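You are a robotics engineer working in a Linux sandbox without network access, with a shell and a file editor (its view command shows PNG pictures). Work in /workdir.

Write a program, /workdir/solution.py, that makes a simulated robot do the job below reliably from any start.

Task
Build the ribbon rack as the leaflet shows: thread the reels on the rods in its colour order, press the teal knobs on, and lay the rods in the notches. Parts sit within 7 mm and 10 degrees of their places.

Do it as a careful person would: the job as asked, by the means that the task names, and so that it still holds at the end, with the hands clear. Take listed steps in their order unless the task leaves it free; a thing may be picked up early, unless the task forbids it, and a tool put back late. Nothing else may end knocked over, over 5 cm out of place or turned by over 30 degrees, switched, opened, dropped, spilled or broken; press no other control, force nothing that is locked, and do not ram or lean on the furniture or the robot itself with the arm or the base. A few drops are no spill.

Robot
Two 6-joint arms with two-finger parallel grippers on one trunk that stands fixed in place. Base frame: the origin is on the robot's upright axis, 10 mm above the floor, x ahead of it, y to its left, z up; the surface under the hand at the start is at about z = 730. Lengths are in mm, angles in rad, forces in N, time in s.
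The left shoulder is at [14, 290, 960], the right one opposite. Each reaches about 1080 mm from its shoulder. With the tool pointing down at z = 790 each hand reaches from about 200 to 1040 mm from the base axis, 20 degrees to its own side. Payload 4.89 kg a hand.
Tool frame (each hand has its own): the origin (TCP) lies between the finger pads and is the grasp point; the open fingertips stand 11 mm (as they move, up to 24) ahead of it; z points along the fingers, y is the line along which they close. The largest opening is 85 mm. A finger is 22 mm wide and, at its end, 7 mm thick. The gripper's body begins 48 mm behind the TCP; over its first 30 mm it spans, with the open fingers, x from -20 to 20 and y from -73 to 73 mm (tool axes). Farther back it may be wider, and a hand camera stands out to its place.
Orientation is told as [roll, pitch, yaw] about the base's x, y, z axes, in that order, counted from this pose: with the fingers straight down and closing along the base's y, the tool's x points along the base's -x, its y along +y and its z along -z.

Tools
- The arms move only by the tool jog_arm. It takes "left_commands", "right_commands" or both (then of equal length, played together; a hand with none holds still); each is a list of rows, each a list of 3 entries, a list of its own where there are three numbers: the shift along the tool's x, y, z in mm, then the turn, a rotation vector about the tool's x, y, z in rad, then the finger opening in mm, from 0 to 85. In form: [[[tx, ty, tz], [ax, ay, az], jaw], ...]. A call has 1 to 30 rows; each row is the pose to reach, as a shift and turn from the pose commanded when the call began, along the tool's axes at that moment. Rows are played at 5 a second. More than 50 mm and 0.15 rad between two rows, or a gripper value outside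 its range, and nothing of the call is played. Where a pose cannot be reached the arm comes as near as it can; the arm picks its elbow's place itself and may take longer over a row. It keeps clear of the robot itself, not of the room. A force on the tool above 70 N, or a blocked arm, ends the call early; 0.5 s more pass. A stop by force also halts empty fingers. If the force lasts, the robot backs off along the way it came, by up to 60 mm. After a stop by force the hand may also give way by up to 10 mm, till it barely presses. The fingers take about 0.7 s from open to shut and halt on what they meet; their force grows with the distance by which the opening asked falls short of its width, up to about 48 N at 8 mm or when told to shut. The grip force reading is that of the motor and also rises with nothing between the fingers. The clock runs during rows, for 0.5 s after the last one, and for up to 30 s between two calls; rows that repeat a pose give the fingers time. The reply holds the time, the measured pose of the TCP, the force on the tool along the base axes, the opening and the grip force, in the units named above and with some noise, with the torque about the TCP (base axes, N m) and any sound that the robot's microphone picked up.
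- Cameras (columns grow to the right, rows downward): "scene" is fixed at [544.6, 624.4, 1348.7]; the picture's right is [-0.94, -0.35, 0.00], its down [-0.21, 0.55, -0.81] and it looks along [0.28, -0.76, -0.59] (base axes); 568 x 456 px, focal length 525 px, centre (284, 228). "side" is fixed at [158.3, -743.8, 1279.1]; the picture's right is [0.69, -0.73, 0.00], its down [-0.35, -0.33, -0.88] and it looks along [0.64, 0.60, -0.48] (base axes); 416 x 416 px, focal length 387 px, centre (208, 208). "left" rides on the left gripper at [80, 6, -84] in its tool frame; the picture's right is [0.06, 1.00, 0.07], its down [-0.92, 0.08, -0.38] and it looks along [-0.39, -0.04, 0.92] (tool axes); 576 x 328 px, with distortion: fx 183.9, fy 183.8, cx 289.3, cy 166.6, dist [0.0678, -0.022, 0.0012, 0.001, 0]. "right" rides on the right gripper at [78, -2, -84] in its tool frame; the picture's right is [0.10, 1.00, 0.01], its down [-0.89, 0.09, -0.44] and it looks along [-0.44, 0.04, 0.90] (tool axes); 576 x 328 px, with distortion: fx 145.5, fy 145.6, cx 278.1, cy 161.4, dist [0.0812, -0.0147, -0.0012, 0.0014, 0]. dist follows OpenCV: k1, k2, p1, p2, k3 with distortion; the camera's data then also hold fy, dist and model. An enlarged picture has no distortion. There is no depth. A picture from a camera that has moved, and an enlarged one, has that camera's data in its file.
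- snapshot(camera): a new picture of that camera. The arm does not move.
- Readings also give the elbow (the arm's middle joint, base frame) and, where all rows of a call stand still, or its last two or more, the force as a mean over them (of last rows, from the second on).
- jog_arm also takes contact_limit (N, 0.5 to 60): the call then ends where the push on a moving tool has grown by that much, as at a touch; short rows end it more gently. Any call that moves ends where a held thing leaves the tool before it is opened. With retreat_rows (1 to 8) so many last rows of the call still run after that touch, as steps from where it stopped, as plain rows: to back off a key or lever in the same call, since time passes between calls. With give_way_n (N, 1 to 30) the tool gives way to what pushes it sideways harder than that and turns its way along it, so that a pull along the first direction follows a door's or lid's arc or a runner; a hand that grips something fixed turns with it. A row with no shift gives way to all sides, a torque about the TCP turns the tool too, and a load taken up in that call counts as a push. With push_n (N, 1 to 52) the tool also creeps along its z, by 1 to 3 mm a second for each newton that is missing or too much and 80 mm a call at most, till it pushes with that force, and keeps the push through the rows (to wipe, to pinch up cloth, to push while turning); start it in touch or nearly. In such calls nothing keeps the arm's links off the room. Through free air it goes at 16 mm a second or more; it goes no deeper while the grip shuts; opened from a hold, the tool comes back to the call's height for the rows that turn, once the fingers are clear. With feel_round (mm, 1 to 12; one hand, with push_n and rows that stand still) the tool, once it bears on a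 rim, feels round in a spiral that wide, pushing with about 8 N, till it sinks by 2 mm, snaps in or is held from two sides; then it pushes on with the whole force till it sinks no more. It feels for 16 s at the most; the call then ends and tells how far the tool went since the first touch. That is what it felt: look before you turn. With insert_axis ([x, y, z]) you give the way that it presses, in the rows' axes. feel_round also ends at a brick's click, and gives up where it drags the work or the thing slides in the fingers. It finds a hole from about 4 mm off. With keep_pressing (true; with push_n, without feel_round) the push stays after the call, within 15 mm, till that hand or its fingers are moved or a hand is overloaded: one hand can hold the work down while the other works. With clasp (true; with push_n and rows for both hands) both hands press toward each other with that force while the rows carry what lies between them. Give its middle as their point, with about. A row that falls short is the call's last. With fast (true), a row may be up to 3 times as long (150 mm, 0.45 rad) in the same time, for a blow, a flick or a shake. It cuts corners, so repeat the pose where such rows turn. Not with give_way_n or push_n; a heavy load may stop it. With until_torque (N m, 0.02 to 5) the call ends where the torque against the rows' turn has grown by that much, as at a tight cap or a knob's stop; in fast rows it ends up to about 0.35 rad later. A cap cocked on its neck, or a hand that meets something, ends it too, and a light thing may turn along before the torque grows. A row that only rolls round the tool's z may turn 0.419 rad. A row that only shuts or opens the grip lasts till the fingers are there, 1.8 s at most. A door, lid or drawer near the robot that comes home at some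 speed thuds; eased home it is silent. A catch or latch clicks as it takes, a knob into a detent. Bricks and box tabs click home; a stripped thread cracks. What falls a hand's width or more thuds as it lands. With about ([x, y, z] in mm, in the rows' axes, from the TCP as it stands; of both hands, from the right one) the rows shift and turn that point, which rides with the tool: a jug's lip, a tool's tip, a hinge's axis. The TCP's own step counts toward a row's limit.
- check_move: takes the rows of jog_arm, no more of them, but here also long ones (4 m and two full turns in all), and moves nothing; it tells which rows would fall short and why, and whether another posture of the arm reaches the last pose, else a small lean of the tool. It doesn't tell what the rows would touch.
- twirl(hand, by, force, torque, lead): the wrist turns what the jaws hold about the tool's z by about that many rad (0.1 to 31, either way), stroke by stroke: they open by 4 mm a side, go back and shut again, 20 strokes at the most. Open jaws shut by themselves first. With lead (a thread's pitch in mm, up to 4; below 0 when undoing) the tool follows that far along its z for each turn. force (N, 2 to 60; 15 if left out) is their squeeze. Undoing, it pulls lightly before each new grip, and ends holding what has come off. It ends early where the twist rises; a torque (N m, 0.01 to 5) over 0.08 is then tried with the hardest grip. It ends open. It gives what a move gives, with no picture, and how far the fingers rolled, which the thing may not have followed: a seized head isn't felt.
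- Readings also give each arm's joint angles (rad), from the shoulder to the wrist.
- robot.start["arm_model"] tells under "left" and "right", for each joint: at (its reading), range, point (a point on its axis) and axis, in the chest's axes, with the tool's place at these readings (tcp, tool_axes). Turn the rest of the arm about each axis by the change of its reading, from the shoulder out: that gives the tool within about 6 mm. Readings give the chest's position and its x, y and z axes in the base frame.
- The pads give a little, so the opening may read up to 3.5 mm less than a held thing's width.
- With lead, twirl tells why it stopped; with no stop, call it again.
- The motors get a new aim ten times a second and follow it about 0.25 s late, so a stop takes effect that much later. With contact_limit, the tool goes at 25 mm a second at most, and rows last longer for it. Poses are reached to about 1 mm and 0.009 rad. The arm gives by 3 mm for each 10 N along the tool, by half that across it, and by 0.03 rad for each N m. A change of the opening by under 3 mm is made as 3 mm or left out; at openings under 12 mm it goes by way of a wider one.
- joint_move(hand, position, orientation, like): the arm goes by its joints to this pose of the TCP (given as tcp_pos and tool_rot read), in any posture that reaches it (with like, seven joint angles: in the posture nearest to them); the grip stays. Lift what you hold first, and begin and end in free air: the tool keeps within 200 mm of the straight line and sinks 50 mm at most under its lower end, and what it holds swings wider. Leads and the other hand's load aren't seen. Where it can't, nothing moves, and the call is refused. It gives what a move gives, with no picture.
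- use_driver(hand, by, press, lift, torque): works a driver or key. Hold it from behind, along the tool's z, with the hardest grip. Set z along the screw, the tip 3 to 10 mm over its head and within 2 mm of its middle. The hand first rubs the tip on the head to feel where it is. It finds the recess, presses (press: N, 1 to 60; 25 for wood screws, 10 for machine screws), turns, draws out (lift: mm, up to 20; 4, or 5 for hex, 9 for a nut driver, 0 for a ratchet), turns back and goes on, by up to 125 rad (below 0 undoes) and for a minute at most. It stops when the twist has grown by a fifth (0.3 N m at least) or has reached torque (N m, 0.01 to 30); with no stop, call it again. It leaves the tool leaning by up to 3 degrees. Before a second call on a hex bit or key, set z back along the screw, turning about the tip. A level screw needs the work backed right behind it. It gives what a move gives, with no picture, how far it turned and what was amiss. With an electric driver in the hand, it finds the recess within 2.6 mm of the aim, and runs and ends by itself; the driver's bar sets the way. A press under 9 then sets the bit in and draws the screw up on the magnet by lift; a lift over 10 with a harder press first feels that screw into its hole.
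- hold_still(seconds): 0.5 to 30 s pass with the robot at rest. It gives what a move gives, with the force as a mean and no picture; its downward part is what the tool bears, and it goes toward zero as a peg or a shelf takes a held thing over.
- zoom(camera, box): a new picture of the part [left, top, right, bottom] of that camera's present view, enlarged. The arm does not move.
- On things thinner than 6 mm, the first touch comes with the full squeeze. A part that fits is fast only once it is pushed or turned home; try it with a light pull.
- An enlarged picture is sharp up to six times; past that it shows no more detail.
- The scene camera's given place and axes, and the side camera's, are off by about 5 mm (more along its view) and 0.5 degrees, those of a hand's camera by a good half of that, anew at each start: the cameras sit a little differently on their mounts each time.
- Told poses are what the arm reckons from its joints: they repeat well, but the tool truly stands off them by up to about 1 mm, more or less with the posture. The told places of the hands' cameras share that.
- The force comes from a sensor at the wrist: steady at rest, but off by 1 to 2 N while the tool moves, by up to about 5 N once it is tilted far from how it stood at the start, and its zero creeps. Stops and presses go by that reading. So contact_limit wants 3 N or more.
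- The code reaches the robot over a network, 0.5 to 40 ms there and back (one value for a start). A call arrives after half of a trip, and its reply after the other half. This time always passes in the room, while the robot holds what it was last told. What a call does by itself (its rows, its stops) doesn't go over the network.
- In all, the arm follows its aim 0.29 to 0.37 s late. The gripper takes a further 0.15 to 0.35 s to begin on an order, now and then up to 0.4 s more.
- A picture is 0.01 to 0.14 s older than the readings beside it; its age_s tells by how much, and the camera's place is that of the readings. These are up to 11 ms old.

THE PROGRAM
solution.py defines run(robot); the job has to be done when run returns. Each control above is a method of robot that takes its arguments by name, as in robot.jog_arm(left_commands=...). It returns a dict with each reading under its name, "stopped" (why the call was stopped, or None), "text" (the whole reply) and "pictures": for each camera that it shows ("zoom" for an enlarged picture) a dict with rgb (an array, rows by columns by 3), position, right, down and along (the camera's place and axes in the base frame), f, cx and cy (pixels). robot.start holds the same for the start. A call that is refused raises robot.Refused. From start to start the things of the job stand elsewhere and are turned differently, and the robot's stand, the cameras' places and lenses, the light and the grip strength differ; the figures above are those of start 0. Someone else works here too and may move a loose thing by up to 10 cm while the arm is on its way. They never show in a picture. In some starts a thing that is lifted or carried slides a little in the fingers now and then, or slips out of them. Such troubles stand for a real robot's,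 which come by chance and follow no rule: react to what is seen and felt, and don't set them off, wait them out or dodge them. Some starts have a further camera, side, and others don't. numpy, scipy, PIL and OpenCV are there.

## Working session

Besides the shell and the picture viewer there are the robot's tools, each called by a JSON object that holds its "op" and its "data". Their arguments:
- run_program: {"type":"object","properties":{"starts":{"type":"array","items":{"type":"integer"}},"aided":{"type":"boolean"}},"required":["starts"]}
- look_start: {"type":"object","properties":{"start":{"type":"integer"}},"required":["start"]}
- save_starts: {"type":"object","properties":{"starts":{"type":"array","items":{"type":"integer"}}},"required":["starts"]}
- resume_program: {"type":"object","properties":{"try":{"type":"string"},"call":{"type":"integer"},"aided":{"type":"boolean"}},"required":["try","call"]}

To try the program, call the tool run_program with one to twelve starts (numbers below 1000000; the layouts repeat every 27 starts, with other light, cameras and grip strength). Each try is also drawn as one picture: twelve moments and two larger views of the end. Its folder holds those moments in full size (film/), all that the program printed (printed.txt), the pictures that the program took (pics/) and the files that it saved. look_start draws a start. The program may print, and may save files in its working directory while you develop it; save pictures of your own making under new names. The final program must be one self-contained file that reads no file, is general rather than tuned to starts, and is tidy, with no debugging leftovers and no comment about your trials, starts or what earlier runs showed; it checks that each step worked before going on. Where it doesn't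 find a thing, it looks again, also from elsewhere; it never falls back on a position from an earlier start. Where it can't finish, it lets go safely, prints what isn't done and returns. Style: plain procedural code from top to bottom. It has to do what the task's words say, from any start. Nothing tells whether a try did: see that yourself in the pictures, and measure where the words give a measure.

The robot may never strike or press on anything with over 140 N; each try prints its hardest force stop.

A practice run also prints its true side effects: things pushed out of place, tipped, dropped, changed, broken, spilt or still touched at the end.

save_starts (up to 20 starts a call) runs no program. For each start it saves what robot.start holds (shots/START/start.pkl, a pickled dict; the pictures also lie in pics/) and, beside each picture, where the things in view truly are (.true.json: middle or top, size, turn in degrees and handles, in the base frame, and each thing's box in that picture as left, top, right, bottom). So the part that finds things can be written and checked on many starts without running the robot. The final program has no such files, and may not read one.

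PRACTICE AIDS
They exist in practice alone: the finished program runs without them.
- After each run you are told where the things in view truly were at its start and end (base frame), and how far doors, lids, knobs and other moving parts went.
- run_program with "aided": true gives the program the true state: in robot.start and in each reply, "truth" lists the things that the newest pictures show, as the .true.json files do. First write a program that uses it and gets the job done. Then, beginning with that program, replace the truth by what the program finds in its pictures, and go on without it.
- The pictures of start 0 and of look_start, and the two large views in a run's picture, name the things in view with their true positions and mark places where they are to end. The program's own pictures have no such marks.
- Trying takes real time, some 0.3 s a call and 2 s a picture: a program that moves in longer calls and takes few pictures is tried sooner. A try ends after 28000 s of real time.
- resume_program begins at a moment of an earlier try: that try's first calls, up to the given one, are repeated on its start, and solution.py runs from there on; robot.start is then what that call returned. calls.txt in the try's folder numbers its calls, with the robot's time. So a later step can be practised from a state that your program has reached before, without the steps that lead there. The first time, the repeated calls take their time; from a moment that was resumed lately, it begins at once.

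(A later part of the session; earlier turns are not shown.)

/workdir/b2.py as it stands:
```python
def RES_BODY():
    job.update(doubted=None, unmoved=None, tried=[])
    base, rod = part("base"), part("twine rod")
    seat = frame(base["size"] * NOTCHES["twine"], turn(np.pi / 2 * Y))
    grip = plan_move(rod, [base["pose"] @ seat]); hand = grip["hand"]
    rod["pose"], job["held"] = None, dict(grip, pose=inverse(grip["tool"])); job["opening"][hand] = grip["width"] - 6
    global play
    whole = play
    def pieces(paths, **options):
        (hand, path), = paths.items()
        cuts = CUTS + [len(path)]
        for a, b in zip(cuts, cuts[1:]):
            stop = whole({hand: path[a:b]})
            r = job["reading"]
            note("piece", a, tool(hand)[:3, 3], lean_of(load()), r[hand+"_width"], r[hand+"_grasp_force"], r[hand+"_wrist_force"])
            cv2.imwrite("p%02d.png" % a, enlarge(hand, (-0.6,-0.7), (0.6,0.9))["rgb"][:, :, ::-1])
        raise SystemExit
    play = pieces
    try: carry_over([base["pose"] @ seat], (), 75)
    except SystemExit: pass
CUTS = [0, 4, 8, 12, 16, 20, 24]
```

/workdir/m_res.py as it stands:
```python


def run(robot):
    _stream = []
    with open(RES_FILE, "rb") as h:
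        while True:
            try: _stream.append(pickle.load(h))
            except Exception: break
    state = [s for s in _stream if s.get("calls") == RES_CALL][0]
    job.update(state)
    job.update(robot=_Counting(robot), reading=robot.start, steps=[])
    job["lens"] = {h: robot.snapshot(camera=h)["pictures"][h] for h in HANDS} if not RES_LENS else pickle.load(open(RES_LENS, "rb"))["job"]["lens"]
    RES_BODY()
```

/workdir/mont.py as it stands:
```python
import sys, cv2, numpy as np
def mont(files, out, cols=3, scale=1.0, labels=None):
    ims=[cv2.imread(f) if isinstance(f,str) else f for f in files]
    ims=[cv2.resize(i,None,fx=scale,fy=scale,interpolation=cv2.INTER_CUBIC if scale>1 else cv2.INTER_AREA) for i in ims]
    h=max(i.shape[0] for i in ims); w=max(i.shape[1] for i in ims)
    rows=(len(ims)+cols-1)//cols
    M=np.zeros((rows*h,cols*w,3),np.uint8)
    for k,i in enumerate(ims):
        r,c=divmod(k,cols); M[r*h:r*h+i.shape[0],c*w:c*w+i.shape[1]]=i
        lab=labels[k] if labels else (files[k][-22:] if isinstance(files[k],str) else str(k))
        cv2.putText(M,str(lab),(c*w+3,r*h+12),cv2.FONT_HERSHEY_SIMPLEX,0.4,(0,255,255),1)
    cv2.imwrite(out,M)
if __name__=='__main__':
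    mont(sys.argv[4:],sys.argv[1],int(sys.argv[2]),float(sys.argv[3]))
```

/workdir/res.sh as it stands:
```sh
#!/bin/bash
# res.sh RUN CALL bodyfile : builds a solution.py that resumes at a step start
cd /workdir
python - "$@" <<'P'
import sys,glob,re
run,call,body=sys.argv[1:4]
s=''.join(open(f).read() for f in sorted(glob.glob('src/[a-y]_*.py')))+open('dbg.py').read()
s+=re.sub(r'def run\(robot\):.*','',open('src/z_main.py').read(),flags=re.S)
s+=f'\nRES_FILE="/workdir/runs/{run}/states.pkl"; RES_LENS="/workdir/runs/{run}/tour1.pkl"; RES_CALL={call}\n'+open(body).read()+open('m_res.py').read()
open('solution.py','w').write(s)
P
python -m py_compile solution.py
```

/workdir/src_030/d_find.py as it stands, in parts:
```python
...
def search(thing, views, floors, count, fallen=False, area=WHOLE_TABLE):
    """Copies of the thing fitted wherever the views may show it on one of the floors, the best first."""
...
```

{"op": "resume_program", "data": {"try": "031_start51", "call": 476, "aided": true}}

```text
start 51: the program ran to its end; ended at 764 s after 14 calls; force stops 0; side effects: none; picture: runs/034_start51/film.png
truly, at the start (base frame, mm): ribbon rack base middle [653.0, -89.0, 757.0], turned -81.0 degrees; rack side middle [747.0, 181.0, 806.0], turned 85.0 degrees; reel rod middle [775.0, 132.0, 827.0], turned 142.0 degrees; pink twine reel middle [678.0, 129.0, 764.0], turned 42.0 degrees; yellow twine reel middle [483.0, -490.0, 760.0], turned 76.0 degrees; green twine reel middle [684.0, 245.0, 764.0], turned 98.0 degrees; blue twine reel middle [485.0, -251.0, 764.0], turned 42.0 degrees; purple twine reel middle [589.0, 45.0, 757.0], turned -58.0 degrees; red twine reel middle [628.0, -272.0, 764.0], turned -94.0 degrees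; rack side middle [724.0, -407.0, 806.0], turned 77.0 degrees; reel rod middle [580.0, -354.0, 827.0], turned -162.0 degrees; blue ribbon reel middle [749.0, -218.0, 757.0], turned -142.0 degrees; red ribbon reel middle [683.0, 317.0, 762.0], turned 126.0 degrees; yellow ribbon reel middle [776.0, -391.0, 763.0], turned 87.0 degrees; purple ribbon reel middle [457.0, 187.0, 761.0], turned 151.0 degrees; pink ribbon reel middle [596.0, 185.0, 764.0], turned 90.0 degrees
truly, at the end (base frame, mm): ribbon rack base middle [654.0, -90.0, 757.0], turned -81.0 degrees; rack side middle [645.0, -28.0, 801.0], turned 9.0 degrees; reel rod middle [485.0, -62.0, 819.0], turned 146.0 degrees; pink twine reel middle [485.0, -61.0, 783.0], turned 45.0 degrees; yellow twine reel middle [484.0, -62.0, 800.0], turned -155.0 degrees; green twine reel middle [484.0, -61.0, 817.0], turned 73.0 degrees; blue twine reel middle [484.0, -61.0, 834.0], turned 69.0 degrees; purple twine reel middle [484.0, -61.0, 851.0], turned -26.0 degrees; red twine reel middle [484.0, -63.0, 868.0], turned -47.0 degrees; rack side middle [665.0, -151.0, 801.0], turned 9.0 degrees; reel rod middle [688.0, -77.0, 836.0], turned 9.0 degrees; blue ribbon reel middle [683.0, -42.0, 835.0], turned 9.0 degrees; red ribbon reel middle [685.0, -59.0, 835.0], turned 9.0 degrees; yellow ribbon reel middle [688.0, -76.0, 835.0], turned -171.0 degrees; purple ribbon reel middle [691.0, -96.0, 835.0], turned -171.0 degrees; pink ribbon reel middle [693.0, -113.0, 835.0], turned 9.0 degrees
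```

```bash
cd /workdir && cat runs/034_start51/log.txt | cut -c1-150
```

```text
 754.3   ! heard: thud
 754.3   stop stopped in row 4 (right hand): the held thing left the tool; the commanded pose is now the
 754.3 piece 0 [490.7 -44.2 990.3] 0.49 32.0 0.1 [-0.1, -3.0, 0.5]
 755.8 piece 4 [ 510.1  -53.4 1018.7] 10.92 32.0 0.1 [-1.1, -1.6, 0.6]
 757.3 piece 8 [ 537.2  -65.6 1010.9] 31.67 32.0 0.1 [-0.2, -0.5, -0.1]
 758.8 piece 12 [ 562.3  -77.7 1002.9] 59.19 32.0 0.0 [-0.5, 0.6, 0.0]
 760.3 piece 16 [589.1 -89.6 994.2] 80.48 32.0 0.0 [0.1, 2.0, 0.4]
 761.8 piece 20 [ 613.9 -101.4  986.5] 90.17 32.0 0.1 [-0.6, 1.7, 0.3]
 763.5 piece 24 [ 615.5 -101.1  886.4] 90.26 32.0 0.1 [-0.3, 3.0, 0.8]
```

```bash
cd /workdir; grep -l "pop" runs/*/log.txt; for r in 013_start15 019_start15; do grep -n -B4 -A8 "pop" runs/$r/log.txt | cut -c1-170; done; ls runs | tr '\n' ' ' | cut -c1-1500
```

```text
runs/013_start15/log.txt
runs/019_start15/log.txt
runs/031_start51/log.txt
233- 876.4   core 0.39 [ 0.09 -0.01 -0.01]
234- 880.3   place twine rod 0.95 [ 0.41  0.14 -0.01]
235- 880.3   core 0.67 [0.02 0.08 0.04]
236- 883.5   width 38.7 39.24 [ 0.13  0.42 -0.02]
237: 885.2   ! heard: pop, thud, thud, thud, thud
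238- 885.2   stop stopped in row 3 (right hand): the held thing left the tool; the commanded pose is now the
239- 886.6   ! heard: thud
240- 886.6 TROUBLE stopped in row 3 (right hand): the held thing left the tool; the commanded pose is now the measured one
241- 886.6 STEP lay_rod ('twine',) 1 call 839
242- 894.1   slipped? 0.28 0.35
243- 894.1   load twine rod 0.28 [ 0.02  0.04 -0.07] [0.11 0.35 0.24]
244- 894.1   place base 0.77 [ 0.83 -0.19 -0.01]
245- 896.6   slipped? 0.24 0.35
214- 651.5   core 0.39 [ 0.33 -0.19 -0.03]
215- 655.3   place twine rod 0.95 [-0.05  0.05  0.01]
216- 655.3   core 0.62 [0.35 0.12 0.03]
217- 658.5   width 38.5 39.23 17.6 [ 0.06 -0.04  0.45]
218: 659.7   ! heard: pop, thud, thud, thud, thud
219- 665.6   ! heard: thud, thud, thud, thud
220- 665.6   slipped? 0.21 0.33
221- 665.6   load twine rod 0.33 [-17.11  -1.94 -23.69] [  0.16 -14.34   0.7 ]
222- 665.6   aside? 0.51 0.49
223- 665.6   place base 0.51 [-0.28 -1.04  0.02]
224- 667.9   slipped? 0.18 0.38
225- 667.9   load twine rod 0.38 [-12.53  -2.12 -23.84] [  0.45 -14.44   1.5 ]
226- 674.6   laid [ 0.63  0.66 -0.5 ] [-0.7, -0.6, 0.4]
003_start0 004_start0 005_start0 005_start17 005_start3 005_start7 006_start0 007_start0 008_start13 008_start14 008_start2 008_start9 009_start13 009_start14 009_start17 009_start2 009_start23 009_start3 010_start0 011_start13 011_start17 011_start3 011_start7 012_start1 012_start10 012_start11 012_start12 012_start13 012_start17 012_start2 012_start4 012_start5 012_start6 012_start8 012_start9 013_start12 013_start14 013_start15 013_start16 013_start18 013_start19 013_start20 013_start21 013_start22 013_start23 013_start6 013_start8 014_start6 015_start6 016_start15 017_start15 018_start15 019_start15 019_start16 019_start22 019_start24 019_start25 019_start26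 019_start6 019_start8 020_start15 021_start15 022_start15 023_start15 024_start15 024_start22 024_start25 024_start42 024_start49 024_start69 025_start25 025_start27 025_start28 025_start29 025_start30 025_start31 025_start32 025_start33 025_start34 025_start35 025_start36 025_start42 026_start35 026_start37 026_start38 026_start39 026_start40 026_start42 027_start35 027_start42 028_start37 028_start38 028_start39 028_start40 028_start41 028_start43 028_start44 028_start45 028_start46 028_start47 028_start48 028_start50 029_start37 029_start48 030_start51 030_start52 030_start53 030_start54 030_start55 030_start56 030_start57 030_start58 030_start59 030_start60 030_start61 030_start62 031_start51 031_start55 032_start51 033_start51 034_start51 
```

```bash
cd /workdir && python - <<'EOF'
import glob,re
# slides / slips on loaded rods over all runs
n=0
for f in sorted(glob.glob('runs/*/log.txt')):
    L=open(f).read().split('\n'); inlay=False; first=False
    for l in L:
        if 'STEP' in l: inlay='lay_rod' in l
        if inlay and ' take ' in l: n+=1; first=True
        if inlay and ('slipped out' in l or 'pop' in l): print(f[5:16],l[:100])
        m=re.search(r'load (\w+) rod ([\d.]+) \[([^\]]*)\]',l)
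        if inlay and m and first:
            first=False
            d=[float(x) for x in m.group(3).split()]
            if sum(x*x for x in d)>25: print(f[5:16],l[:100])
print(n)
EOF
```

```text
010_start0/  737.3   load twine rod 0.39 [-1.93  0.72  4.88] [-0.2   1.02 -0.03]
012_start10  668.9   load twine rod 0.85 [-3.26  0.23  5.87] [0.09 0.9  0.38]
012_start17  644.1   load ribbon rod 0.91 [-1.61 -1.18  8.51] [0.25 1.3  0.48]
012_start17  678.2   load twine rod 0.88 [-0.45 -0.39  7.66] [0.19 1.73 0.4 ]
013_start15  885.2   ! heard: pop, thud, thud, thud, thud
013_start18  682.5   load ribbon rod 0.89 [-1.72 -1.84  8.75] [0.3  1.79 0.68]
013_start19  619.5   load ribbon rod 0.83 [-1.93  0.28  5.87] [-0.06  0.76 -0.22]
013_start19  657.2   load twine rod 0.83 [-1.19  0.13  8.55] [0.07 1.63 0.03]
013_start21  628.2   load ribbon rod 0.85 [-1.15  0.97  8.23] [-0.27  1.52 -1.05]
013_start23  690.5   load twine rod 0.85 [-2.26  0.12  4.93] [ 0.17  0.89 -0.08]
019_start15  659.7   ! heard: pop, thud, thud, thud, thud
019_start15  665.6   load twine rod 0.33 [-17.11  -1.94 -23.69] [  0.16 -14.34   0.7 ]
019_start25  936.1   load ribbon rod 0.81 [-0.7   0.34  6.2 ] [-0.11  1.66 -0.38]
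019_start25  966.5   load twine rod 0.84 [-4.45 -1.06  5.75] [0.16 0.4  0.56]
019_start6/  827.4   load twine rod 0.83 [-7.77 -0.51  3.6 ] [-0.09  0.02 -0.14]
024_start15  664.9   load ribbon rod 0.86 [-1.8  -0.07  5.32] [-0.04  0.75  0.16]
024_start15  706.4   load twine rod 0.81 [-2.95  0.58  4.53] [-0.13  0.43 -0.09]
024_start22  676.5   load ribbon rod 0.8 [-2.83 -0.39  4.55] [-0.    0.71  0.05]
024_start22  711.5   load twine rod 0.8 [ 2.73 -0.55  7.02] [ 0.03  0.31 -0.02]
024_start69  674.8   load ribbon rod 0.82 [-0.8   1.12  5.86] [ 0.01  0.79 -0.37]
025_start29  700.9   load ribbon rod 0.85 [-1.91 -0.07  7.22] [0.09 1.24 0.18]
025_start34  646.5   load ribbon rod 0.82 [-3.15  0.27  4.36] [ 0.01  0.32 -0.12]
025_start34  691.5   load twine rod 0.84 [-4.72  2.32  7.24] [-0.25  1.   -0.76]
028_start38  690.5   load twine rod 0.85 [-2.78  0.47  5.39] [0.27 0.53 0.25]
028_start39  722.6   load twine rod 0.86 [-3.71  0.73  5.45] [0.13 0.67 0.06]
028_start44  679.8   load ribbon rod 0.86 [-4.02  0.22  7.53] [-0.    0.92 -0.06]
028_start44  718.5   load twine rod 0.86 [-3.39  0.76  4.92] [ 0.02  0.29 -0.32]
028_start50  776.6   load twine rod 0.87 [-3.37  0.75  5.7 ] [ 0.01  0.64 -0.21]
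029_start37  767.1   load ribbon rod 0.81 [-2.17  0.1   4.73] [-0.08  0.78 -0.13]
029_start37  811.6   load twine rod 0.86 [ 3.52 -0.44  6.2 ] [-0.1   0.9   0.33]
030_start53  747.9   load twine rod 0.86 [-1.05  1.76  4.71] [-0.36  0.84 -0.49]
030_start54  773.4   load twine rod 0.85 [-3.21  0.42  4.59] [-0.02  0.58 -0.06]
030_start55  703.4   load ribbon rod 0.74 [-6.16  2.86  3.34] [-0.72  0.71 -1.63]
030_start61  719.2   load twine rod 0.86 [-1.79  0.95  5.27] [-0.09  1.13 -0.25]
030_start62  757.0   load twine rod 0.88 [-2.36  0.63  6.81] [0.06 0.91 0.06]
031_start51  713.6   load ribbon rod 0.84 [-3.89 -0.07  5.07] [-0.05  0.41 -0.11]
031_start51  758.8   ! heard: pop, thud, thud, thud, thud
031_start51  758.8   load twine rod 0.44 [-29.36  -0.64  11.06] [ 0.07 -0.95  0.13]
147
```

```bash
cd /workdir && for r in 016 017 018 020 021 022 023; do echo "== $r"; head -12 runs/${r}_start15/printed.txt | cut -c1-200; ls runs/${r}_start15/pics | tr '\n' ' ' | cut -c1-200; echo; done; ls runs/016_start15/film
```

```text
== 016
883.7 0 38.7 46.9 [1.3, -0.6, 1.4] [] False
886.3 0 38.7 46.8 [1.2, -0.6, 1.3] [] False
887.4 7 0.0 37.7 [0.6, -0.1, 0.7] ['heard: pop, thud, thud, thud'] True
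888.3 13 0.0 38.4 [1.1, -0.3, 0.3] ['heard: thud, thud'] False
889.1 19 0.0 37.8 [0.8, -0.6, 0.0] ['heard: thud'] False
890.0 25 0.0 37.6 [0.8, -0.5, 0.0] [] False
890.9 31 0.0 37.4 [0.8, -0.3, -0.3] [] False
892.1 91 0.0 37.7 [0.6, -0.7, 0.0] [] False
889_right.json 889_right.png 891_right.json 891_right.png 893_right.json 893_right.png 895_right.json 895_right.png 897_right.json 897_right.png 

== 017
10 38.7 16.5 0.1 []
34 38.7 16.6 -1.0 []
0 38.7 16.5 0.7 []
25 38.7 16.7 -1.1 []
9 38.7 47.0 0.3 []
34 38.7 47.0 -0.6 []
0 38.7 46.7 1.8 []
25 38.7 46.2 -1.1 []
891_right.json 891_right.png 898_right.json 898_right.png 905_right.json 905_right.png 912_right.json 912_right.png 

== 018
0 38.7 17.3 0.8 []
25 38.7 17.3 -0.7 []
890_right.json 890_right.png 

== 020
0.4 38.7 [1.2, -0.4, 0.9] | 0.4 38.7 [1.4, -0.6, 0.8] | 1.7 38.7 [1.0, -0.5, 0.3] | 2.7 38.7 [0.9, -0.6, 0.1] | 2.6 38.7 [1.1, -0.6, -0.1] | 3.5 38.7 [0.9, -0.3, -0.2] | 3.4 38.7 [1.0, -0.6, -0.1] | 4
888_zoom.json 888_zoom.png 890_zoom.json 890_zoom.png 892_zoom.json 892_zoom.png 894_zoom.json 894_zoom.png 896_zoom.json 896_zoom.png 898_zoom.json 898_zoom.png 900_zoom.json 900_zoom.png 902_zoom.js

== 021
12 12 12 12 12 12 12 12 12 12 12 12 12 12 12 1 1 1 1 1 1 1 1 1 1 1 1 1 1 1 1 1 1 1 1 1 1 1 1 

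== 022
12 1 1 1 1 1 1 1 1 1 p91 1 p92 1 p92 1 p91 1 p92 1 p91 1 p91 1 p91 

== 023
12 1 1 1 1 1 1 1 1 1 1 1 1 1 1 1 1 1 1 1 1 1 1 1 1 1 1 1 1 1 1 

00_0s.png
01_24s.png
02_93s.png
03_119s.png
04_155s.png
05_205s.png
06_286s.png
07_358s.png
08_452s.png
09_567s.png
10_780s.png
11_892s.pngls: cannot access 'runs/021_start15/pics': No such file or directory
ls: cannot access 'runs/022_start15/pics': No such file or directory
ls: cannot access 'runs/023_start15/pics': No such file or directory
```

```bash
cd /workdir && python - <<'EOF'
import cv2,numpy as np
a=[cv2.imread(f'runs/{r}/film.png')[600:1000] for r in ('016_start15','019_start15')]
cv2.imwrite('v/a.png',np.vstack(a))
EOF
```

```text
(no output)
```

View /workdir/v/a.png

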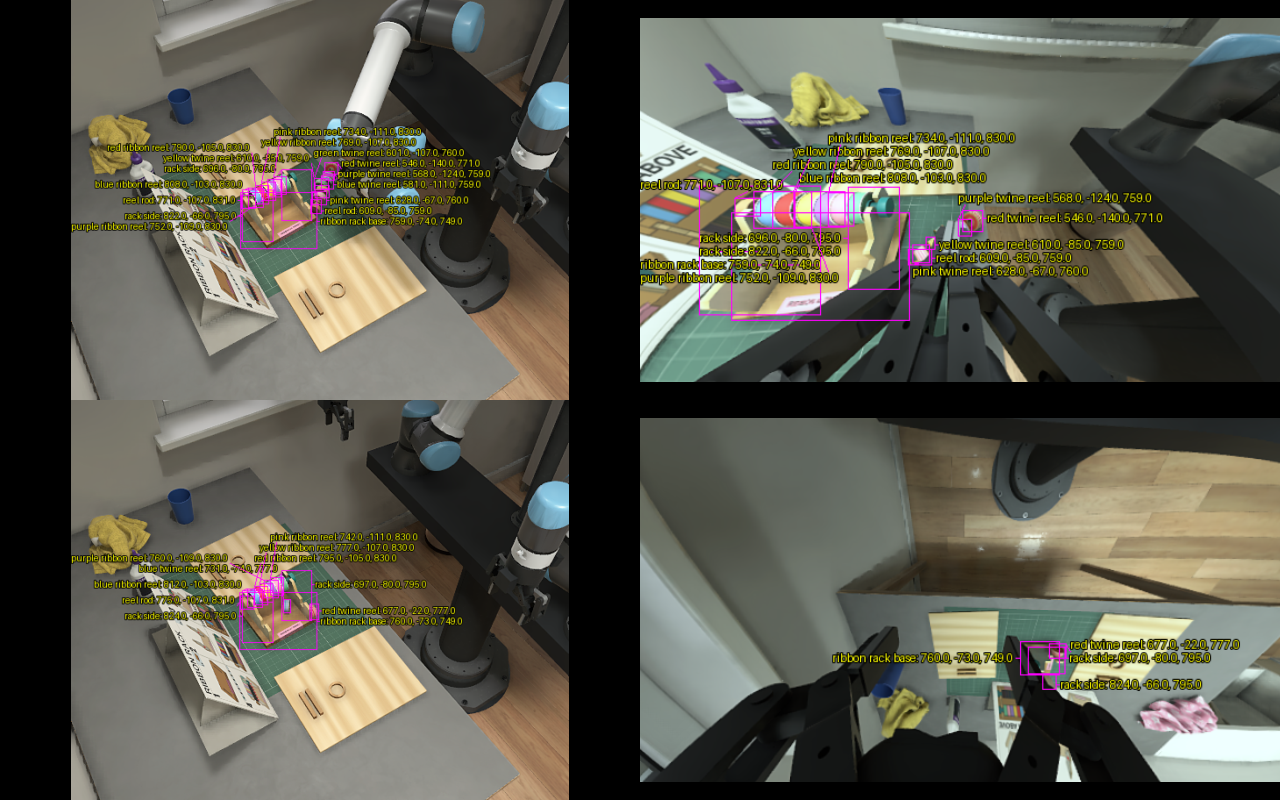

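```bash
cd /workdir && sed -i 's/^CUTS = .*/CUTS = [0, 7, 9, 11, 13, 16, 20, 24]/' b2.py && ./res.sh 031_start51 469 b2.py
```

```text
(no output)
```

{"op": "resume_program", "data": {"try": "031_start51", "call": 476, "aided": true}}

```text
start 51: the program crashed; ended at 755 s after 3 calls; force stops 0; side effects: none; picture: runs/035_start51/film.png
truly, at the start (base frame, mm): ribbon rack base middle [653.0, -89.0, 757.0], turned -81.0 degrees; rack side middle [747.0, 181.0, 806.0], turned 85.0 degrees; reel rod middle [775.0, 132.0, 827.0], turned 142.0 degrees; pink twine reel middle [678.0, 129.0, 764.0], turned 42.0 degrees; yellow twine reel middle [483.0, -490.0, 760.0], turned 76.0 degrees; green twine reel middle [684.0, 245.0, 764.0], turned 98.0 degrees; blue twine reel middle [485.0, -251.0, 764.0], turned 42.0 degrees; purple twine reel middle [589.0, 45.0, 757.0], turned -58.0 degrees; red twine reel middle [628.0, -272.0, 764.0], turned -94.0 degrees; rack side middle [724.0, -407.0, 806.0], turned 77.0 degrees; reel rod middle [580.0, -354.0, 827.0], turned -162.0 degrees; blue ribbon reel middle [749.0, -218.0, 757.0], turned -142.0 degrees; red ribbon reel middle [683.0, 317.0, 762.0], turned 126.0 degrees; yellow ribbon reel middle [776.0, -391.0, 763.0], turned 87.0 degrees; purple ribbon reel middle [457.0, 187.0, 761.0], turned 151.0 degrees; pink ribbon reel middle [596.0, 185.0, 764.0], turned 90.0 degrees
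truly, at the end (base frame, mm): ribbon rack base middle [654.0, -90.0, 757.0], turned -81.0 degrees; rack side middle [645.0, -28.0, 801.0], turned 9.0 degrees; reel rod middle [483.0, -46.0, 820.0], turned 90.0 degrees; pink twine reel middle [483.0, -47.0, 783.0], turned 28.0 degrees; yellow twine reel middle [483.0, -48.0, 800.0], turned -170.0 degrees; green twine reel middle [483.0, -47.0, 818.0], turned 70.0 degrees; blue twine reel middle [483.0, -47.0, 835.0], turned 68.0 degrees; purple twine reel middle [483.0, -45.0, 852.0], turned -34.0 degrees; red twine reel middle [482.0, -44.0, 869.0], turned -89.0 degrees; rack side middle [665.0, -151.0, 801.0], turned 9.0 degrees; reel rod middle [688.0, -77.0, 836.0], turned 9.0 degrees; blue ribbon reel middle [683.0, -42.0, 835.0], turned 9.0 degrees; red ribbon reel middle [685.0, -59.0, 835.0], turned 9.0 degrees; yellow ribbon reel middle [688.0, -76.0, 835.0], turned -171.0 degrees; purple ribbon reel middle [691.0, -96.0, 835.0], turned -171.0 degrees; pink ribbon reel middle [693.0, -113.0, 835.0], turned 9.0 degrees
Traceback (most recent call last):
  File "solution.py", line 1789, in run
    RES_BODY()
    ~~~~~~~~^^
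  File "solution.py", line 1774, in RES_BODY
    try: carry_over([base["pose"] @ seat], (), 75)
         ~~~~~~~~~~^^^^^^^^^^^^^^^^^^^^^^^^^^^^^^^
  File "solution.py", line 1369, in carry_over
    travel(hand, upward(hand, pose, height)[-1])
    ~~~~~~^^^^^^^^^^^^^^^^^^^^^^^^^^^^^^^^^^^^^^
  File "solution.py", line 1254, in travel
    move(hand, way_to(hand, goal) + [goal])
    ~~~~^^^^^^^^^^^^^^^^^^^^^^^^^^^^^^^^^^^
  File "solution.py", line 1235, in move
    stop, held = play({hand: path}, **options), job["held"]
                 ~~~~^^^^^^^^^^^^^^^^^^^^^^^^^
  File "solution.py", line 1768, in pieces
    stop = whole({hand: path[a:b]})
  File "solution.py", line 724, in play
    job["reading"] = job["robot"].jog_arm(**rows, **options)
                     ~~~~~~~~~~~~~~~~~~~~^^^^^^^^^^^^^^^^^^^
  File "solution.py", line 1712, in f
    return getattr(s.r, n)(**k)
           ~~~~~~~~~~~~~~~^^^^^
Refused: row 1 steps farther than a row can; nothing moved
```

```bash
cd /workdir && cat runs/035_start51/log.txt | cut -c1-150; python - <<'EOF'
import cv2,glob
from mont import mont
fs=sorted(glob.glob('runs/035_start51/p*.png'))
mont([cv2.resize(cv2.imread(f),(300,380)) for f in fs],'v/a.png',4,labels=[f[-7:] for f in fs])
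EOF
```

```text
 754.5   ! heard: thud
 754.5   stop stopped in row 6 (right hand): the held thing left the tool; the commanded pose is now the
 754.5 piece 0 [ 494.2  -46.1 1023.3] 2.0 31.7 0.1 [-0.6, -2.2, 0.8]
```

View /workdir/v/a.png

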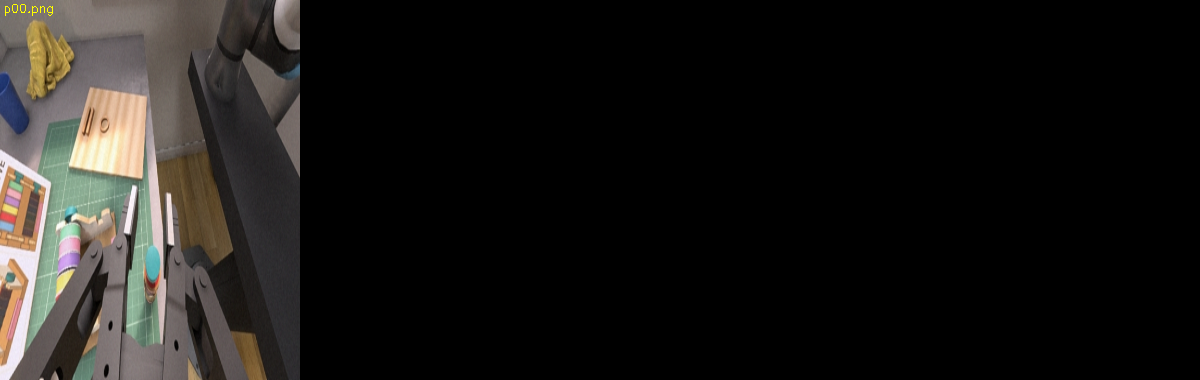

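```bash
cd /workdir; python - <<'EOF'
import glob,re,numpy as np
for f in sorted(glob.glob('runs/019*/log.txt')+glob.glob('runs/024*/log.txt')+glob.glob('runs/030*/log.txt')):
    d=4 if '019' in f else 6
    rows=[tuple(map(float,m)) for m in re.findall(r'width ([\d.]+) ([\d.]+) ([\d.]+)',open(f).read())]
    R=np.array(rows); out=f[5:16]
    for name,sel in (('shut',R[:,1]<18),('tw',(R[:,1]>35)&(R[:,1]<42)),('rb',(R[:,1]>44)&(R[:,1]<52))):
        r=R[sel]
        if len(r): 
            s=r[:,0]-(r[:,1]-d)
            out+=f"  {name}: "+(f"short {s.min():.1f}-{s.max():.1f} " if name!='shut' else '')+f"F {r[:,2].min():.0f}-{r[:,2].max():.0f}"
    print(out)
EOF
```

```text
019_start15  shut: F 46-47  tw: short 3.3-3.5 F 18-23  rb: short 3.4-3.8 F 18-22
019_start16  shut: F 73-73  tw: short 2.5-3.6 F 12-21  rb: short 2.1-3.6 F 14-23
019_start22  shut: F 21-21  rb: short 2.4-3.6 F 4-20
019_start24  shut: F 65-65  tw: short 2.8-3.9 F 16-19  rb: short 2.4-3.5 F 18-25
019_start25  shut: F 70-70  tw: short 3.2-3.6 F 20-27  rb: short 2.6-3.5 F 12-26
019_start26  shut: F 74-75  tw: short 2.5-3.5 F 17-28  rb: short 2.5-3.8 F 19-29
019_start6/  shut: F 90-90  tw: short 3.0-3.9 F 24-26  rb: short 2.0-3.6 F 14-26
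019_start8/  shut: F 65-66  tw: short 2.5-3.6 F 19-25  rb: short 2.4-3.6 F 18-25
024_start15  shut: F 46-47  tw: short 4.9-5.5 F 28-39  rb: short 5.4-5.8 F 28-40
024_start22  shut: F 20-21  tw: short 4.4-5.6 F 20-21  rb: short 4.4-5.6 F 20-20
024_start25  shut: F 69-70
024_start42  shut: F 38-38  tw: short 4.3-5.6 F 18-19
024_start49  shut: F 73-73  tw: short 4.4-5.8 F 35-43  rb: short 4.5-5.6 F 35-43
024_start69  shut: F 70-70  tw: short 5.2-5.5 F 42-58  rb: short 5.3-5.9 F 42-58
030_start51  shut: F 31-32  tw: short 4.5-5.8 F 18-19  rb: short 3.7-5.4 F 17-19
030_start52  shut: F 71-72  tw: short 5.4-5.8 F 29-36  rb: short 4.7-5.4 F 28-35
030_start53  shut: F 37-37  tw: short 5.1-5.4 F 21-22  rb: short 4.6-5.7 F 18-22
030_start54  shut: F 95-96  tw: short 4.8-5.6 F 56-61  rb: short 4.4-5.5 F 52-62
030_start55  shut: F 74-74  tw: short 4.5-5.6 F 28-36  rb: short 4.2-5.6 F 26-36
030_start56  shut: F 83-84  tw: short 4.6-6.0 F 32-48  rb: short 4.8-5.8 F 33-49
030_start57  shut: F 20-21  tw: short 4.5-5.8 F 19-20  rb: short 5.1-5.6 F 20-20
030_start58  shut: F 20-21  tw: short 4.8-5.7 F 19-21  rb: short 4.3-5.7 F 20-20
030_start59  shut: F 84-84  tw: short 4.9-5.7 F 34-49  rb: short 4.9-5.8 F 34-42
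030_start60  shut: F 56-57  tw: short 4.4-5.9 F 33-34  rb: short 4.1-5.5 F 27-36
030_start61  shut: F 33-34  tw: short 4.4-5.6 F 19-23  rb: short 4.4-5.7 F 19-22
030_start62  shut: F 62-63  tw: short 4.4-5.9 F 38-53  rb: short 4.4-5.4 F 38-47
```

```bash
cd /workdir && cat src/d_find.py src/g_survey.py
```

```text
# ---------------------------------------------------------------- searching the table

def edge_slopes(view, finish):
    """For each edge beside such a finish: where its ray runs per mm of fall, and its class (12 headings, or upright)."""
    beside = view["pixels"] + np.multiply.outer([-2, 2], heading(view["angles"] + np.pi / 2)[:, :2])
    u, v = np.moveaxis(beside.round().astype(int), -1, 0)
    sight = rays(view, view["pixels"])
    ahead = rays(view, view["pixels"] + heading(view["angles"])[:, :2])
    falls = (sight[:, 2] < -0.2) & in_view(view, view["pixels"]) & has_finish(view["rgb"][v, u], finish).any(0)
    slopes = sight[falls, :2] / -sight[falls, 2:]
    run = ahead[falls, :2] / -ahead[falls, 2:] - slopes
    angles = np.arctan2(run[:, 1], run[:, 0])
    upright = np.abs(np.sin(angles - np.arctan2(slopes[:, 1], slopes[:, 0]))) < 0.2
    classes = np.floor(angles * 12 / np.pi).astype(int)
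    return (np.vstack([slopes, slopes, slopes[upright]]).astype(np.float32),
            np.concatenate([classes % 12, (classes + 1) % 12, np.full(upright.sum(), 12)]))


def edge_maps(views, slopes, grid, z):
    """How well the views agree that an edge of each class passes over each cell of the grid at this height."""
    rows, columns = grid.shape[:2]
    cell = grid[1, 0, 0] - grid[0, 0, 0]
    total, cover = np.zeros((13, rows, columns), np.uint8), 2.0
    for view, (slope, classes) in zip(views, slopes):
        eye = camera_of(view)[:3, 3]
        i, j = (slope * np.float32((eye[2] - z) / cell) + np.float32((eye - grid[0, 0])[:2] / cell + 0.5)).astype(int).T
        inside = (i > 0) & (i < rows) & (j > 0) & (j < columns)
        total[classes[inside], i[inside], j[inside]] += 1
        cover = cover + in_view(view, project(view, grid[::4, ::4] + z * Z)).astype(np.float32)
    maps = total / cv2.resize(cover, (columns, rows))
    textures = [cv2.dilate(cv2.blur(layer, (11, 11)), np.ones((9, 9))) for layer in maps]
    return [np.maximum(cv2.GaussianBlur(layer, (0, 0), 0.8) - texture, -0.02) for layer, texture in zip(maps, textures)]


def likely_poses(thing, views, slopes, area, turns, count):
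    """Votes and poses of the best places for a thing that keeps its height and lean, with its best turn at each."""
    cell = 2.0 if len(turns) == 1 else 3.0
    grid = np.stack(np.meshgrid(np.arange(*area[0], cell), np.arange(*area[1], cell), 0.0, indexing="ij"), -1)[:, :, 0]
    eye = own_points(thing, thing["pose"][:3, 3] + 1e4 * Z)
    points, ways = shape_edges(thing["shape"], 2 * thing["shape"]["pitch"], eye)
    keep = ~hidden_by(thing["shape"], points, eye)
    points, ways = points_of(thing, points[keep]), ways[keep] @ thing["pose"][:3, :3].T
    upright, level = np.abs(ways[:, 2]) > 0.8, np.abs(ways[:, 2]) < 0.3
    top = points[:, 2].max()
    storeys = np.where(upright, 15 * np.ceil((top - points[:, 2]) / 15), 3 * np.round((top - points[:, 2]) / 3))
    rows, columns = grid.shape[:2]
    rim = int(length(points[:, :2]).max() / cell) + 2
    votes = np.zeros((len(turns), rows, columns), np.float32)
    for storey in np.unique(storeys[upright | level]):
        maps = [np.pad(layer, rim) for layer in edge_maps(views, slopes, grid, top - storey)]
        here = (upright | level) & (storeys == storey)
        for vote, angle in zip(votes, turns):
            offsets = np.round(points[here] @ turn(angle * Z).T / cell).astype(int) + rim
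            classes = np.round((np.arctan2(ways[here, 1], ways[here, 0]) + angle) * 12 / np.pi).astype(int) % 12
            for (i, j, _), layer in zip(offsets, np.where(upright[here], 12, classes)):
                vote += maps[layer][i:i + rows, j:j + columns]
    best = votes.max(0)
    peaks = np.argwhere(best == ndimage.maximum_filter(best, min(rim, 25)))
    peaks = peaks[np.argsort(-best[tuple(peaks.T)])[:count]]
    return [(best[i, j] / len(points), frame(grid[i, j], turn(turns[votes[:, i, j].argmax()] * Z)) @ thing["pose"])
            for i, j in peaks]


def resting_poses(thing, fallen):
    """The ways a thing lies on a surface at the origin: as it is laid out, or after falling over."""
    s, kind = thing["size"][0], thing["kind"]
    if kind in CARD:
        ways = [(thing["shape"]["drums"][0][0], 90)] if fallen else [(8.8, 0)]
    elif thing.get("reels"):
        radius = thing["reels"][0]["shape"]["drums"][0][0]
        ways = [(radius - 1, 90), (radius - 8, 80), (radius + 20, 100)] if fallen else [(0, 0)]
    elif fallen:
        ways = {"knob": [(16, 90), (28, 180), (12, 76)], "rod": [(17, 94), (16, 85)], "side": [(4, 90), (4, -90)]}.get(kind, [])
    elif kind == "leaflet":
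        return [frame(8 * Z, turn(-np.pi / 2 * Z) @ turn(np.pi / 3 * X))]
    else:
        ways = [({"knob": 0, "rod": 0, "side": 14, "base": 18, "board": 8}[kind], 0)]
    return [frame(height * s * Z, turn(np.radians(lean) * Y)) for height, lean in ways]


def overlaps(thing, other):
    if "board" in (thing["kind"], other["kind"]):
        return thing["kind"] == other["kind"] and length(middle_of(thing) - middle_of(other)) < 200
    return distance_to(other, middle_of(thing)) < -1 or length(middle_of(thing) - middle_of(other)) < 18


def best_fit(guesses, views, **freedoms):
    return max((fit(guess, views, **freedoms) for guess in guesses), key=lambda thing: thing["match"])


def fit_core(thing, view, slides, **freedoms):
    """A loaded rod, set right by the wood and the knob alone, which may have slid so far within the reels."""
    if "core" not in thing["shape"]:
        return thing
    guesses = [dict(thing, shape=thing["shape"]["core"], pose=thing["pose"] @ frame(slide * Z)) for slide in slides]
    core = best_fit(guesses, [view], reach=1.5, **freedoms)
    note("  core", core["match"], (core["pose"] - thing["pose"])[:3, 3])  # dbg
    return dict(thing, pose=core["pose"]) if core["match"] > 0.35 else thing


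def nearest_views(thing, views, share=0.5, count=6):
    """The nearest views that take in such a share of the thing, not mostly hidden, and of a reel one of its faces."""
    outline, middle = outline_of(thing), middle_of(thing)
    if thing["kind"] in CARD:
        views = [view for view in views if abs(unit(camera_of(view)[:3, 3] - middle) @ thing["pose"][:3, 2]) > 0.25]
    showing = (among_others(view, thing) for view in sorted(views, key=lambda view: length(camera_of(view)[:3, 3] - middle))
               if in_view(view, project(view, outline)).mean() > share)
    return list(itertools.islice((view for view in showing if behind_others(view, outline).mean() < 1.15 - share), count))


def order_shown(rod, view):
    """How well the colours along a loaded rod's flank agree with those of its reels, from -1 to 1."""
    eye, radius = own_points(rod, camera_of(view)[:3, 3]), rod["reels"][0]["shape"]["drums"][0][0]
    flank = radius * heading(np.arctan2(eye[1], eye[0]) + np.linspace(-0.6, 0.6, 25)) + np.outer(np.linspace(2, 16, 25), Z)
    seen = [colours_at(view, points_of(rod, flank + (COLLAR + k * REEL) * Z)).sum(0) / 25 for k in range(len(rod["reels"]))]
    return (contrasts(seen) * contrasts([COLOURS[reel["colour"]] for reel in rod["reels"]])).sum()


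def looks_right(thing, views):
    if views and thing.get("knob") and thing["pose"][2, 2] < 0.9:
        return np.median([order_shown(thing, view) for view in views]) > 0.7
    return bool(views) and has_finish(colour_of(thing, views, thing["shape"]["spots"]), thing["shape"]["finish"])


def settle_guess(guess, views):
    """Fit a rough guess. One that matches half is tried again from a little aside, or leaning."""
    kind, views = guess["kind"], nearest_views(guess, views)
    may_lean = len(views) > 1 and kind not in ("base", "board", "leaflet")
    freedoms = dict(shift=15, rise=15, tilt=0.2 * may_lean, grow=0.03 * (kind == "leaflet"))
    thing = fit(guess, views, reach=4, **freedoms)
    if kind == "base" and not looks_right(thing, views):
        thing = fit(dict(thing, pose=thing["pose"] @ frame(axes=turn(np.pi * Z))), views, **freedoms)
    if thing.get("knob"):
        ends = [np.eye(4), frame((KNOB_SEAT + 28) * Z, turn(np.pi * X))]
        guesses = [dict(thing, pose=thing["pose"] @ end @ frame(slide * Z)) for end in ends for slide in range(-18, 19, 6)]
        thing = max((rough_fit(guess, views) for guess in guesses), key=lambda other: other["match"])
    elif 0.3 < thing["match"] < 0.75 and len(views) > 1:
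        nudges = [frame(5 * way) for way in (X, -X, Y, -Y)]
        if kind in CARD:
            nudges = [frame(8 * Z, turn(0.25 * way)) @ frame(-8 * Z) for way in (X, -X, Y, -Y)]
        thing = best_fit([thing] + [dict(thing, pose=thing["pose"] @ nudge) for nudge in nudges], views, **freedoms)
    if thing["match"] > 0.45 and may_lean:
        thing = fit(thing, views, reach=2, **freedoms)
    if not looks_right(thing, views):
        thing["match"] *= 0.5
    elif kind in CARD:
        if own_points(thing, camera_of(views[0])[:3, 3])[2] < 0:
            thing["pose"] = thing["pose"] @ frame(axes=turn(np.pi * X))
        thing["tint"] = reel_tint(thing, views)
    return thing


def rough_fit(guess, views):
    views = nearest_views(guess, views, count=3)
    thing = fit(guess, views, reach=5, shift=15, rise=15, tilt=0.2)
    return dict(thing, match=thing["match"] * (1 if looks_right(thing, views) else 0.5))


def search(thing, views, floors, count, fallen=False, area=WHOLE_TABLE):
    """Copies of the thing fitted wherever the views may show it on one of the floors, the best first."""
    voters = [without(view, [other for other in placed_things() if other["kind"] in ("side", "rod") and not fallen]) for view in views]
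    slopes = [edge_slopes(view, thing["shape"].get("body", thing["shape"]["finish"])) for view in voters]
    votes, found = [], []
    for rest, floor in itertools.product(resting_poses(thing, fallen), floors):
        turns = {"board": np.arange(0, 360, 2), "leaflet": np.arange(-40, 40, 1.5)}.get(thing["kind"], np.arange(0, 360, 4))
        if "loops" not in thing["shape"] and abs(rest[2, 2]) > 0.99:
            turns = [0.0]
        votes += likely_poses(dict(thing, pose=shifted(rest, floor * Z)), voters, slopes, area, np.radians(turns), count + 30)
    guesses = (dict(thing, pose=pose) for _, pose in sorted(votes, key=lambda vote: -vote[0])[:250])
    guesses = (guess for guess in guesses if not any(overlaps(guess, other) for other in placed_things([thing["name"]])))
    if fallen:
        guesses = sorted((rough_fit(guess, views) for guess in guesses), key=lambda guess: -guess["match"])
    for guess in guesses:
        if not any(overlaps(guess, other) for other in found if other["match"] > 0.75):
            found.append(settle_guess(guess, views))
        if len(found) == count:
            break
    return sorted(found, key=lambda other: -other["match"])


# ---------------------------------------------------------------- taking stock

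def distinct(found, least):
    """The finds that match at least so well and do not overlap a better one."""
    kept = []
    for thing in sorted(found, key=lambda thing: -thing["match"]):
        if thing["match"] > least and not any(overlaps(thing, other) for other in kept):
            kept.append(thing)
    return kept


def agree_on(marks, sightings):
    """Correct the told places of the hand cameras until all sightings of each mark meet in one point."""
    def misses(values):
        for hand, fix in zip(HANDS, values[:12].reshape(2, 6)):
            job["camera_fix"][hand] = frame(fix[:3], turn(fix[3:] / 1000))
        places = values[12:].reshape(-1, 3)
        return np.concatenate([project(view, places[k]) - pixel for view, k, pixel in sightings]
                              + [values[:12] / 25, (places - marks).ravel() / 200])

    if len(sightings) < 20:
        raise Trouble("too few reels in sight")
    result = least_squares(misses, np.concatenate([np.zeros(12), np.ravel(marks)]), loss="cauchy", f_scale=0.5, max_nfev=60)
    misses(result.x)
    note("calibrated", len(marks), len(sightings), np.median(np.abs(result.fun[:2 * len(sightings)])), result.x[:12], result.nfev)  # dbg


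def calibrate_roughly(views):
    """Calibrate the cameras on the reels that each view shows by itself."""
    marks, sightings = [], []
    for view in views:
        found = [reel for kind in CARD for reel in search(new_thing(kind), [view], [job["table"] + 10], 7)]
        for reel in distinct(found, 0.6):
            top = points_of(reel, 8.8 * Z)
            if all(length(mark - top) > 28 for mark in marks):
                marks.append(top)
            sightings.append((view, np.argmin(length(marks - top)), project(view, top)))
    agree_on(marks, sightings)


def calibrate_finely(views, reels):
    """Calibrate the cameras on reels whose height, lean and size are known."""
    fits = [(view, k, fit(reel, [view], shift=3, rise=0.2, reach=2))
            for k, reel in enumerate(reels) for view in nearest_views(reel, views, 0.9, len(views))]
    agree_on([points_of(reel, 8.8 * Z) for reel in reels],
             [(view, k, project(view, points_of(reel, 8.8 * Z))) for view, k, reel in fits if reel["match"] > 0.55])


def measure_kit(views):
    """The size of the kit and the height of the table: roughly from the reels, then exactly from the base."""
    calibrate_roughly(views)
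    floors = job["table"] + np.array([4, 12, 20])
    reels = distinct([reel for kind in CARD for reel in search(new_thing(kind), views, floors, 9)], 0.5)
    for _ in range(2):
        reels = [fit(reel, nearest_views(reel, views), tilt=0.2, grow=0.05) for reel in reels]
        calibrate_finely(views, reels)
    job["scale"] = np.median([reel["size"][0] for reel in reels])
    floor = np.median([reel["pose"][2, 3] for reel in reels]) - 8.8 * job["scale"]
    base = fit(search(new_thing("base"), views, [floor - 8, floor], 4)[0], views, grow=0.05)
    if base["match"] < 0.55:
        raise Trouble("the base is not in sight")
    job.update(scale=base["size"][0], table=base["pose"][2, 3] - 18 * base["size"][0])
    note("kit", job["scale"] * 1000, job["table"], base["match"])  # dbg


def colour_gap(found, thing):
    """How far a find is from the colour of a reel, which may look pale in a strong light."""
    if "colour" not in thing:
        return 0.0
    return min(length(found["tint"] - (1 - pale) * tint(COLOURS[thing["colour"]])) + pale / 4 for pale in (0, 0.2, 0.4, 0.6))


def find_alike(things, views, area):
    """Give poses to things of one shape: reels by their colours, the others by how well they match."""
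    model, found = things[0], []
    floors = job["table"] + np.array([0] if model["kind"] in ("board", "leaflet") else [0, 8, 17])
    if model.get("knob"):
        floors = job["table"] + np.arange(0, 100, 9)
    for fallen in (False, True):
        if len(distinct(found, 0.7)) < len(things):
            for size in np.arange(0.91, 1.1, 0.045) if model["kind"] == "leaflet" else [job["scale"]]:
                tried = search(dict(model, size=np.full(3, size)), views, floors, len(things) + 5 + 5 * fallen, fallen, area)
                found += [other for other in tried if other["match"] > 0.66 * fallen
                          and floors[0] - 5 < outline_of(other)[:, 2].min() < floors[-1] + 15]
    found = distinct(found, 0.45 if model["kind"] in ("board", "leaflet") else 0.58)
    found = [other for other in found if not any(overlaps(other, known) for known in placed_things())]
    costs = np.array([[3 * colour_gap(other, thing) ** 2 - other["match"] for thing in things] for other in found])
    for i, j in zip(*linear_sum_assignment(costs.reshape(len(found), len(things)))):
        if colour_gap(found[i], things[j]) < 0.3:
            things[j].update({key: found[i][key] for key in ("pose", "size", "match", "tint") if key in found[i]})


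def take_stock(views, area=WHOLE_TABLE, doubted=None):
    """Find the parts in the area that are missing or have moved. Only the doubted one loses its place if it isn't seen."""
    former = {}
    for thing in placed_things():
        middle = middle_of(thing)[:2]
        if thing["kind"] not in ("board", "leaflet") and "seat" not in thing and all(middle > area[:, 0]) and all(middle < area[:, 1]):
            found = settle_guess(thing, views)
            if found["match"] > 0.6 and colour_gap(found, thing) < 0.3:
                relocate(thing, found["pose"])
            else:
                former[thing["name"]], thing["pose"] = thing["pose"], None
    missing = [thing for thing in job["things"] if thing["pose"] is None and thing is not job["held"].get("thing")]
    for _, alike in itertools.groupby(missing, key=lambda thing: id(thing["shape"])):
        find_alike(list(alike), views, area)
    note("stock", [(t["name"], None if t["pose"] is None else (round(float(t["match"]), 2), t["pose"][:3, 3].round().tolist(), round(lean_of(t)))) for t in missing])  # dbg
    for thing in missing:
        relocate(thing, former.get(thing["name"]) if thing["pose"] is None and thing is not doubted else thing["pose"])


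def relocate(thing, pose):
    """Note a new pose. What sits in the base goes with it."""
    thing["pose"] = pose
    for other in job["things"]:
        if "seat" in other and part("base")["pose"] is not None:
            other["pose"] = part("base")["pose"] @ other["seat"]


def list_kit():
    things = [dict(new_thing(kind), name=name) for kind, name in (
        ("base", "base"), ("board", "first board"), ("board", "second board"), ("leaflet", "leaflet"),
        ("side", "first side"), ("side", "second side"))]
    things += [dict(new_thing("rod"), name=f"{kind} rod", reels=[], knob=None) for kind in CARD]
    things += [dict(new_thing(kind), name=f"{colour} {kind} reel", colour=colour) for kind in CARD for colour in COLOURS]
    return things + [dict(new_thing("knob"), name=name) for name in ("first knob", "second knob")]


def part(name):
    return next(thing for thing in job["things"] if thing["name"] == name)


def find_bench():
    """The frame of the work place: in the middle between the boards, with x toward the leaflet's back."""
    middle = (middle_of(part("first board")) + middle_of(part("second board"))) / 2
    left = -part("leaflet")["pose"][:3, 0]
    job["bench"] = frame(middle, np.column_stack([np.cross(left, Z), left, Z]))


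def depth_points(hand, pictures):
    """Points in space on which two stereo pairs agree, from three pictures taken along the camera's rows."""
    view = make_view(hand, pictures[0])
    first = cv2.cvtColor(view["rgb"], cv2.COLOR_RGB2GRAY)
    pixels = np.stack(np.indices(first.shape)[::-1], axis=-1).astype(float)
    sight = rays(view, pixels)
    matcher = cv2.StereoSGBM_create(0, 96, 5, P1=200, P2=1200, uniquenessRatio=12, speckleWindowSize=60, speckleRange=1)
    nearness = []
    for picture in pictures[1:]:
        other = dict(view, told=told_camera(picture))
        there = project(other, camera_of(other)[:3, 3] + 1000 * sight).astype(np.float32)
        second = cv2.remap(cv2.cvtColor(picture["rgb"], cv2.COLOR_RGB2GRAY), there, None, cv2.INTER_LINEAR)
        baseline = (inverse(camera_of(view)) @ camera_of(other))[0, 3]
        way = 1 if baseline > 0 else -1
        pair = [np.pad(image[:, ::way], ((0, 0), (96, 0))) for image in (first, second)]
        nearness.append(matcher.compute(*pair)[:, 96:][:, ::way] / 16 / view["f"] / max(abs(baseline), 1))
    rough, fine = nearness
    sure = (fine > 1 / 800) & (np.abs(rough - fine) < 0.06 * fine)
    sure = ndimage.binary_opening(sure, np.ones((5, 5))) & (cv2.blur(np.abs(cv2.Sobel(first, cv2.CV_32F, 1, 0)), (3, 3)) > 14)
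    return camera_of(view)[:3, 3] + sight[sure] / fine[sure][:, None]


def map_clutter(points):
    """Keep the points of whatever else stands on the table, and fill in the room under them."""
    height = points[:, 2] - job["table"]
    cells, counts = np.unique(np.round(points[(height > 30) & (height < 320) & (points[:, 0] > 350)] / 12), axis=0, return_counts=True)
    points = 12 * cells[counts > 5]
    for thing in job["things"]:
        if thing["pose"] is not None:
            beneath = np.minimum(points, [np.inf, np.inf, job["table"] + 4]) if thing["kind"] == "board" else points
            points = points[distance_to(thing, beneath) > (5 if thing["kind"] == "board" else 40)]
    points = points[cKDTree(points).query_ball_point(points, 26, return_length=True) > 5]
    filled = np.vstack([points - fall * Z for fall in range(0, 320, 12)])
    job["clutter"] = cKDTree(np.unique(filled[filled[:, 2] > job["table"]], axis=0))


def contrasts(colours):
    """How the tints of a set of colours differ from each other, whatever the light and however faint they are."""
    tints = tint(colours) - tint(colours).mean(0)
    return tints / max(np.linalg.norm(tints), 1e-6)


def read_row(drawing, view, kind):
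    """The colours of one row of reels in the leaflet's drawing, from the rod's head on, or None if they are unclear."""
    cell = np.array(list(itertools.product(np.linspace(93.1, 100.1, 15), np.linspace(*LEAFLET_ROWS[kind], 30), [0])))
    seen = contrasts([colours_at(dict(view, others=[]), points_of(drawing, cell + 12.2 * k * X)).mean(0) for k in range(len(COLOURS))])
    known = dict(zip(COLOURS, contrasts(list(COLOURS.values()))))
    ranked = sorted((((seen - [known[name] for name in order]) ** 2).sum(), order) for order in itertools.permutations(COLOURS))
    return ranked[0][1] if ranked[0][0] < 0.5 * ranked[1][0] else None


def read_leaflet(views):
    """The colour order of each rod, as most of the views that show the drawing from above read it."""
    leaflet = part("leaflet")
    drawing = dict(leaflet, shape={"loops": leaflet["shape"]["loops"][1:], "pitch": 3})
    guesses = [dict(drawing, pose=drawing["pose"] @ frame((x, y, 0))) for x in range(-16, 17, 4) for y in (-4, 0, 4)]
    drawing = best_fit(guesses, nearest_views(drawing, views, 0.99, 3), shift=8, rise=8, spin=0.01, grow=0.02)
    for kind in CARD:
        orders = [read_row(drawing, view, kind) for view in nearest_views(drawing, views, 0.99)]
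        orders = [order for order in orders if order]
        order = max(orders, key=orders.count, default=None)
        note("leaflet", drawing["match"], kind, order, orders.count(order), len(orders))  # dbg
        if orders.count(order) <= max(1, len(orders) / 2):
            raise Trouble("the leaflet can't be read")
        part(f"{kind} rod")["order"] = [f"{colour} {kind} reel" for colour in order]
```

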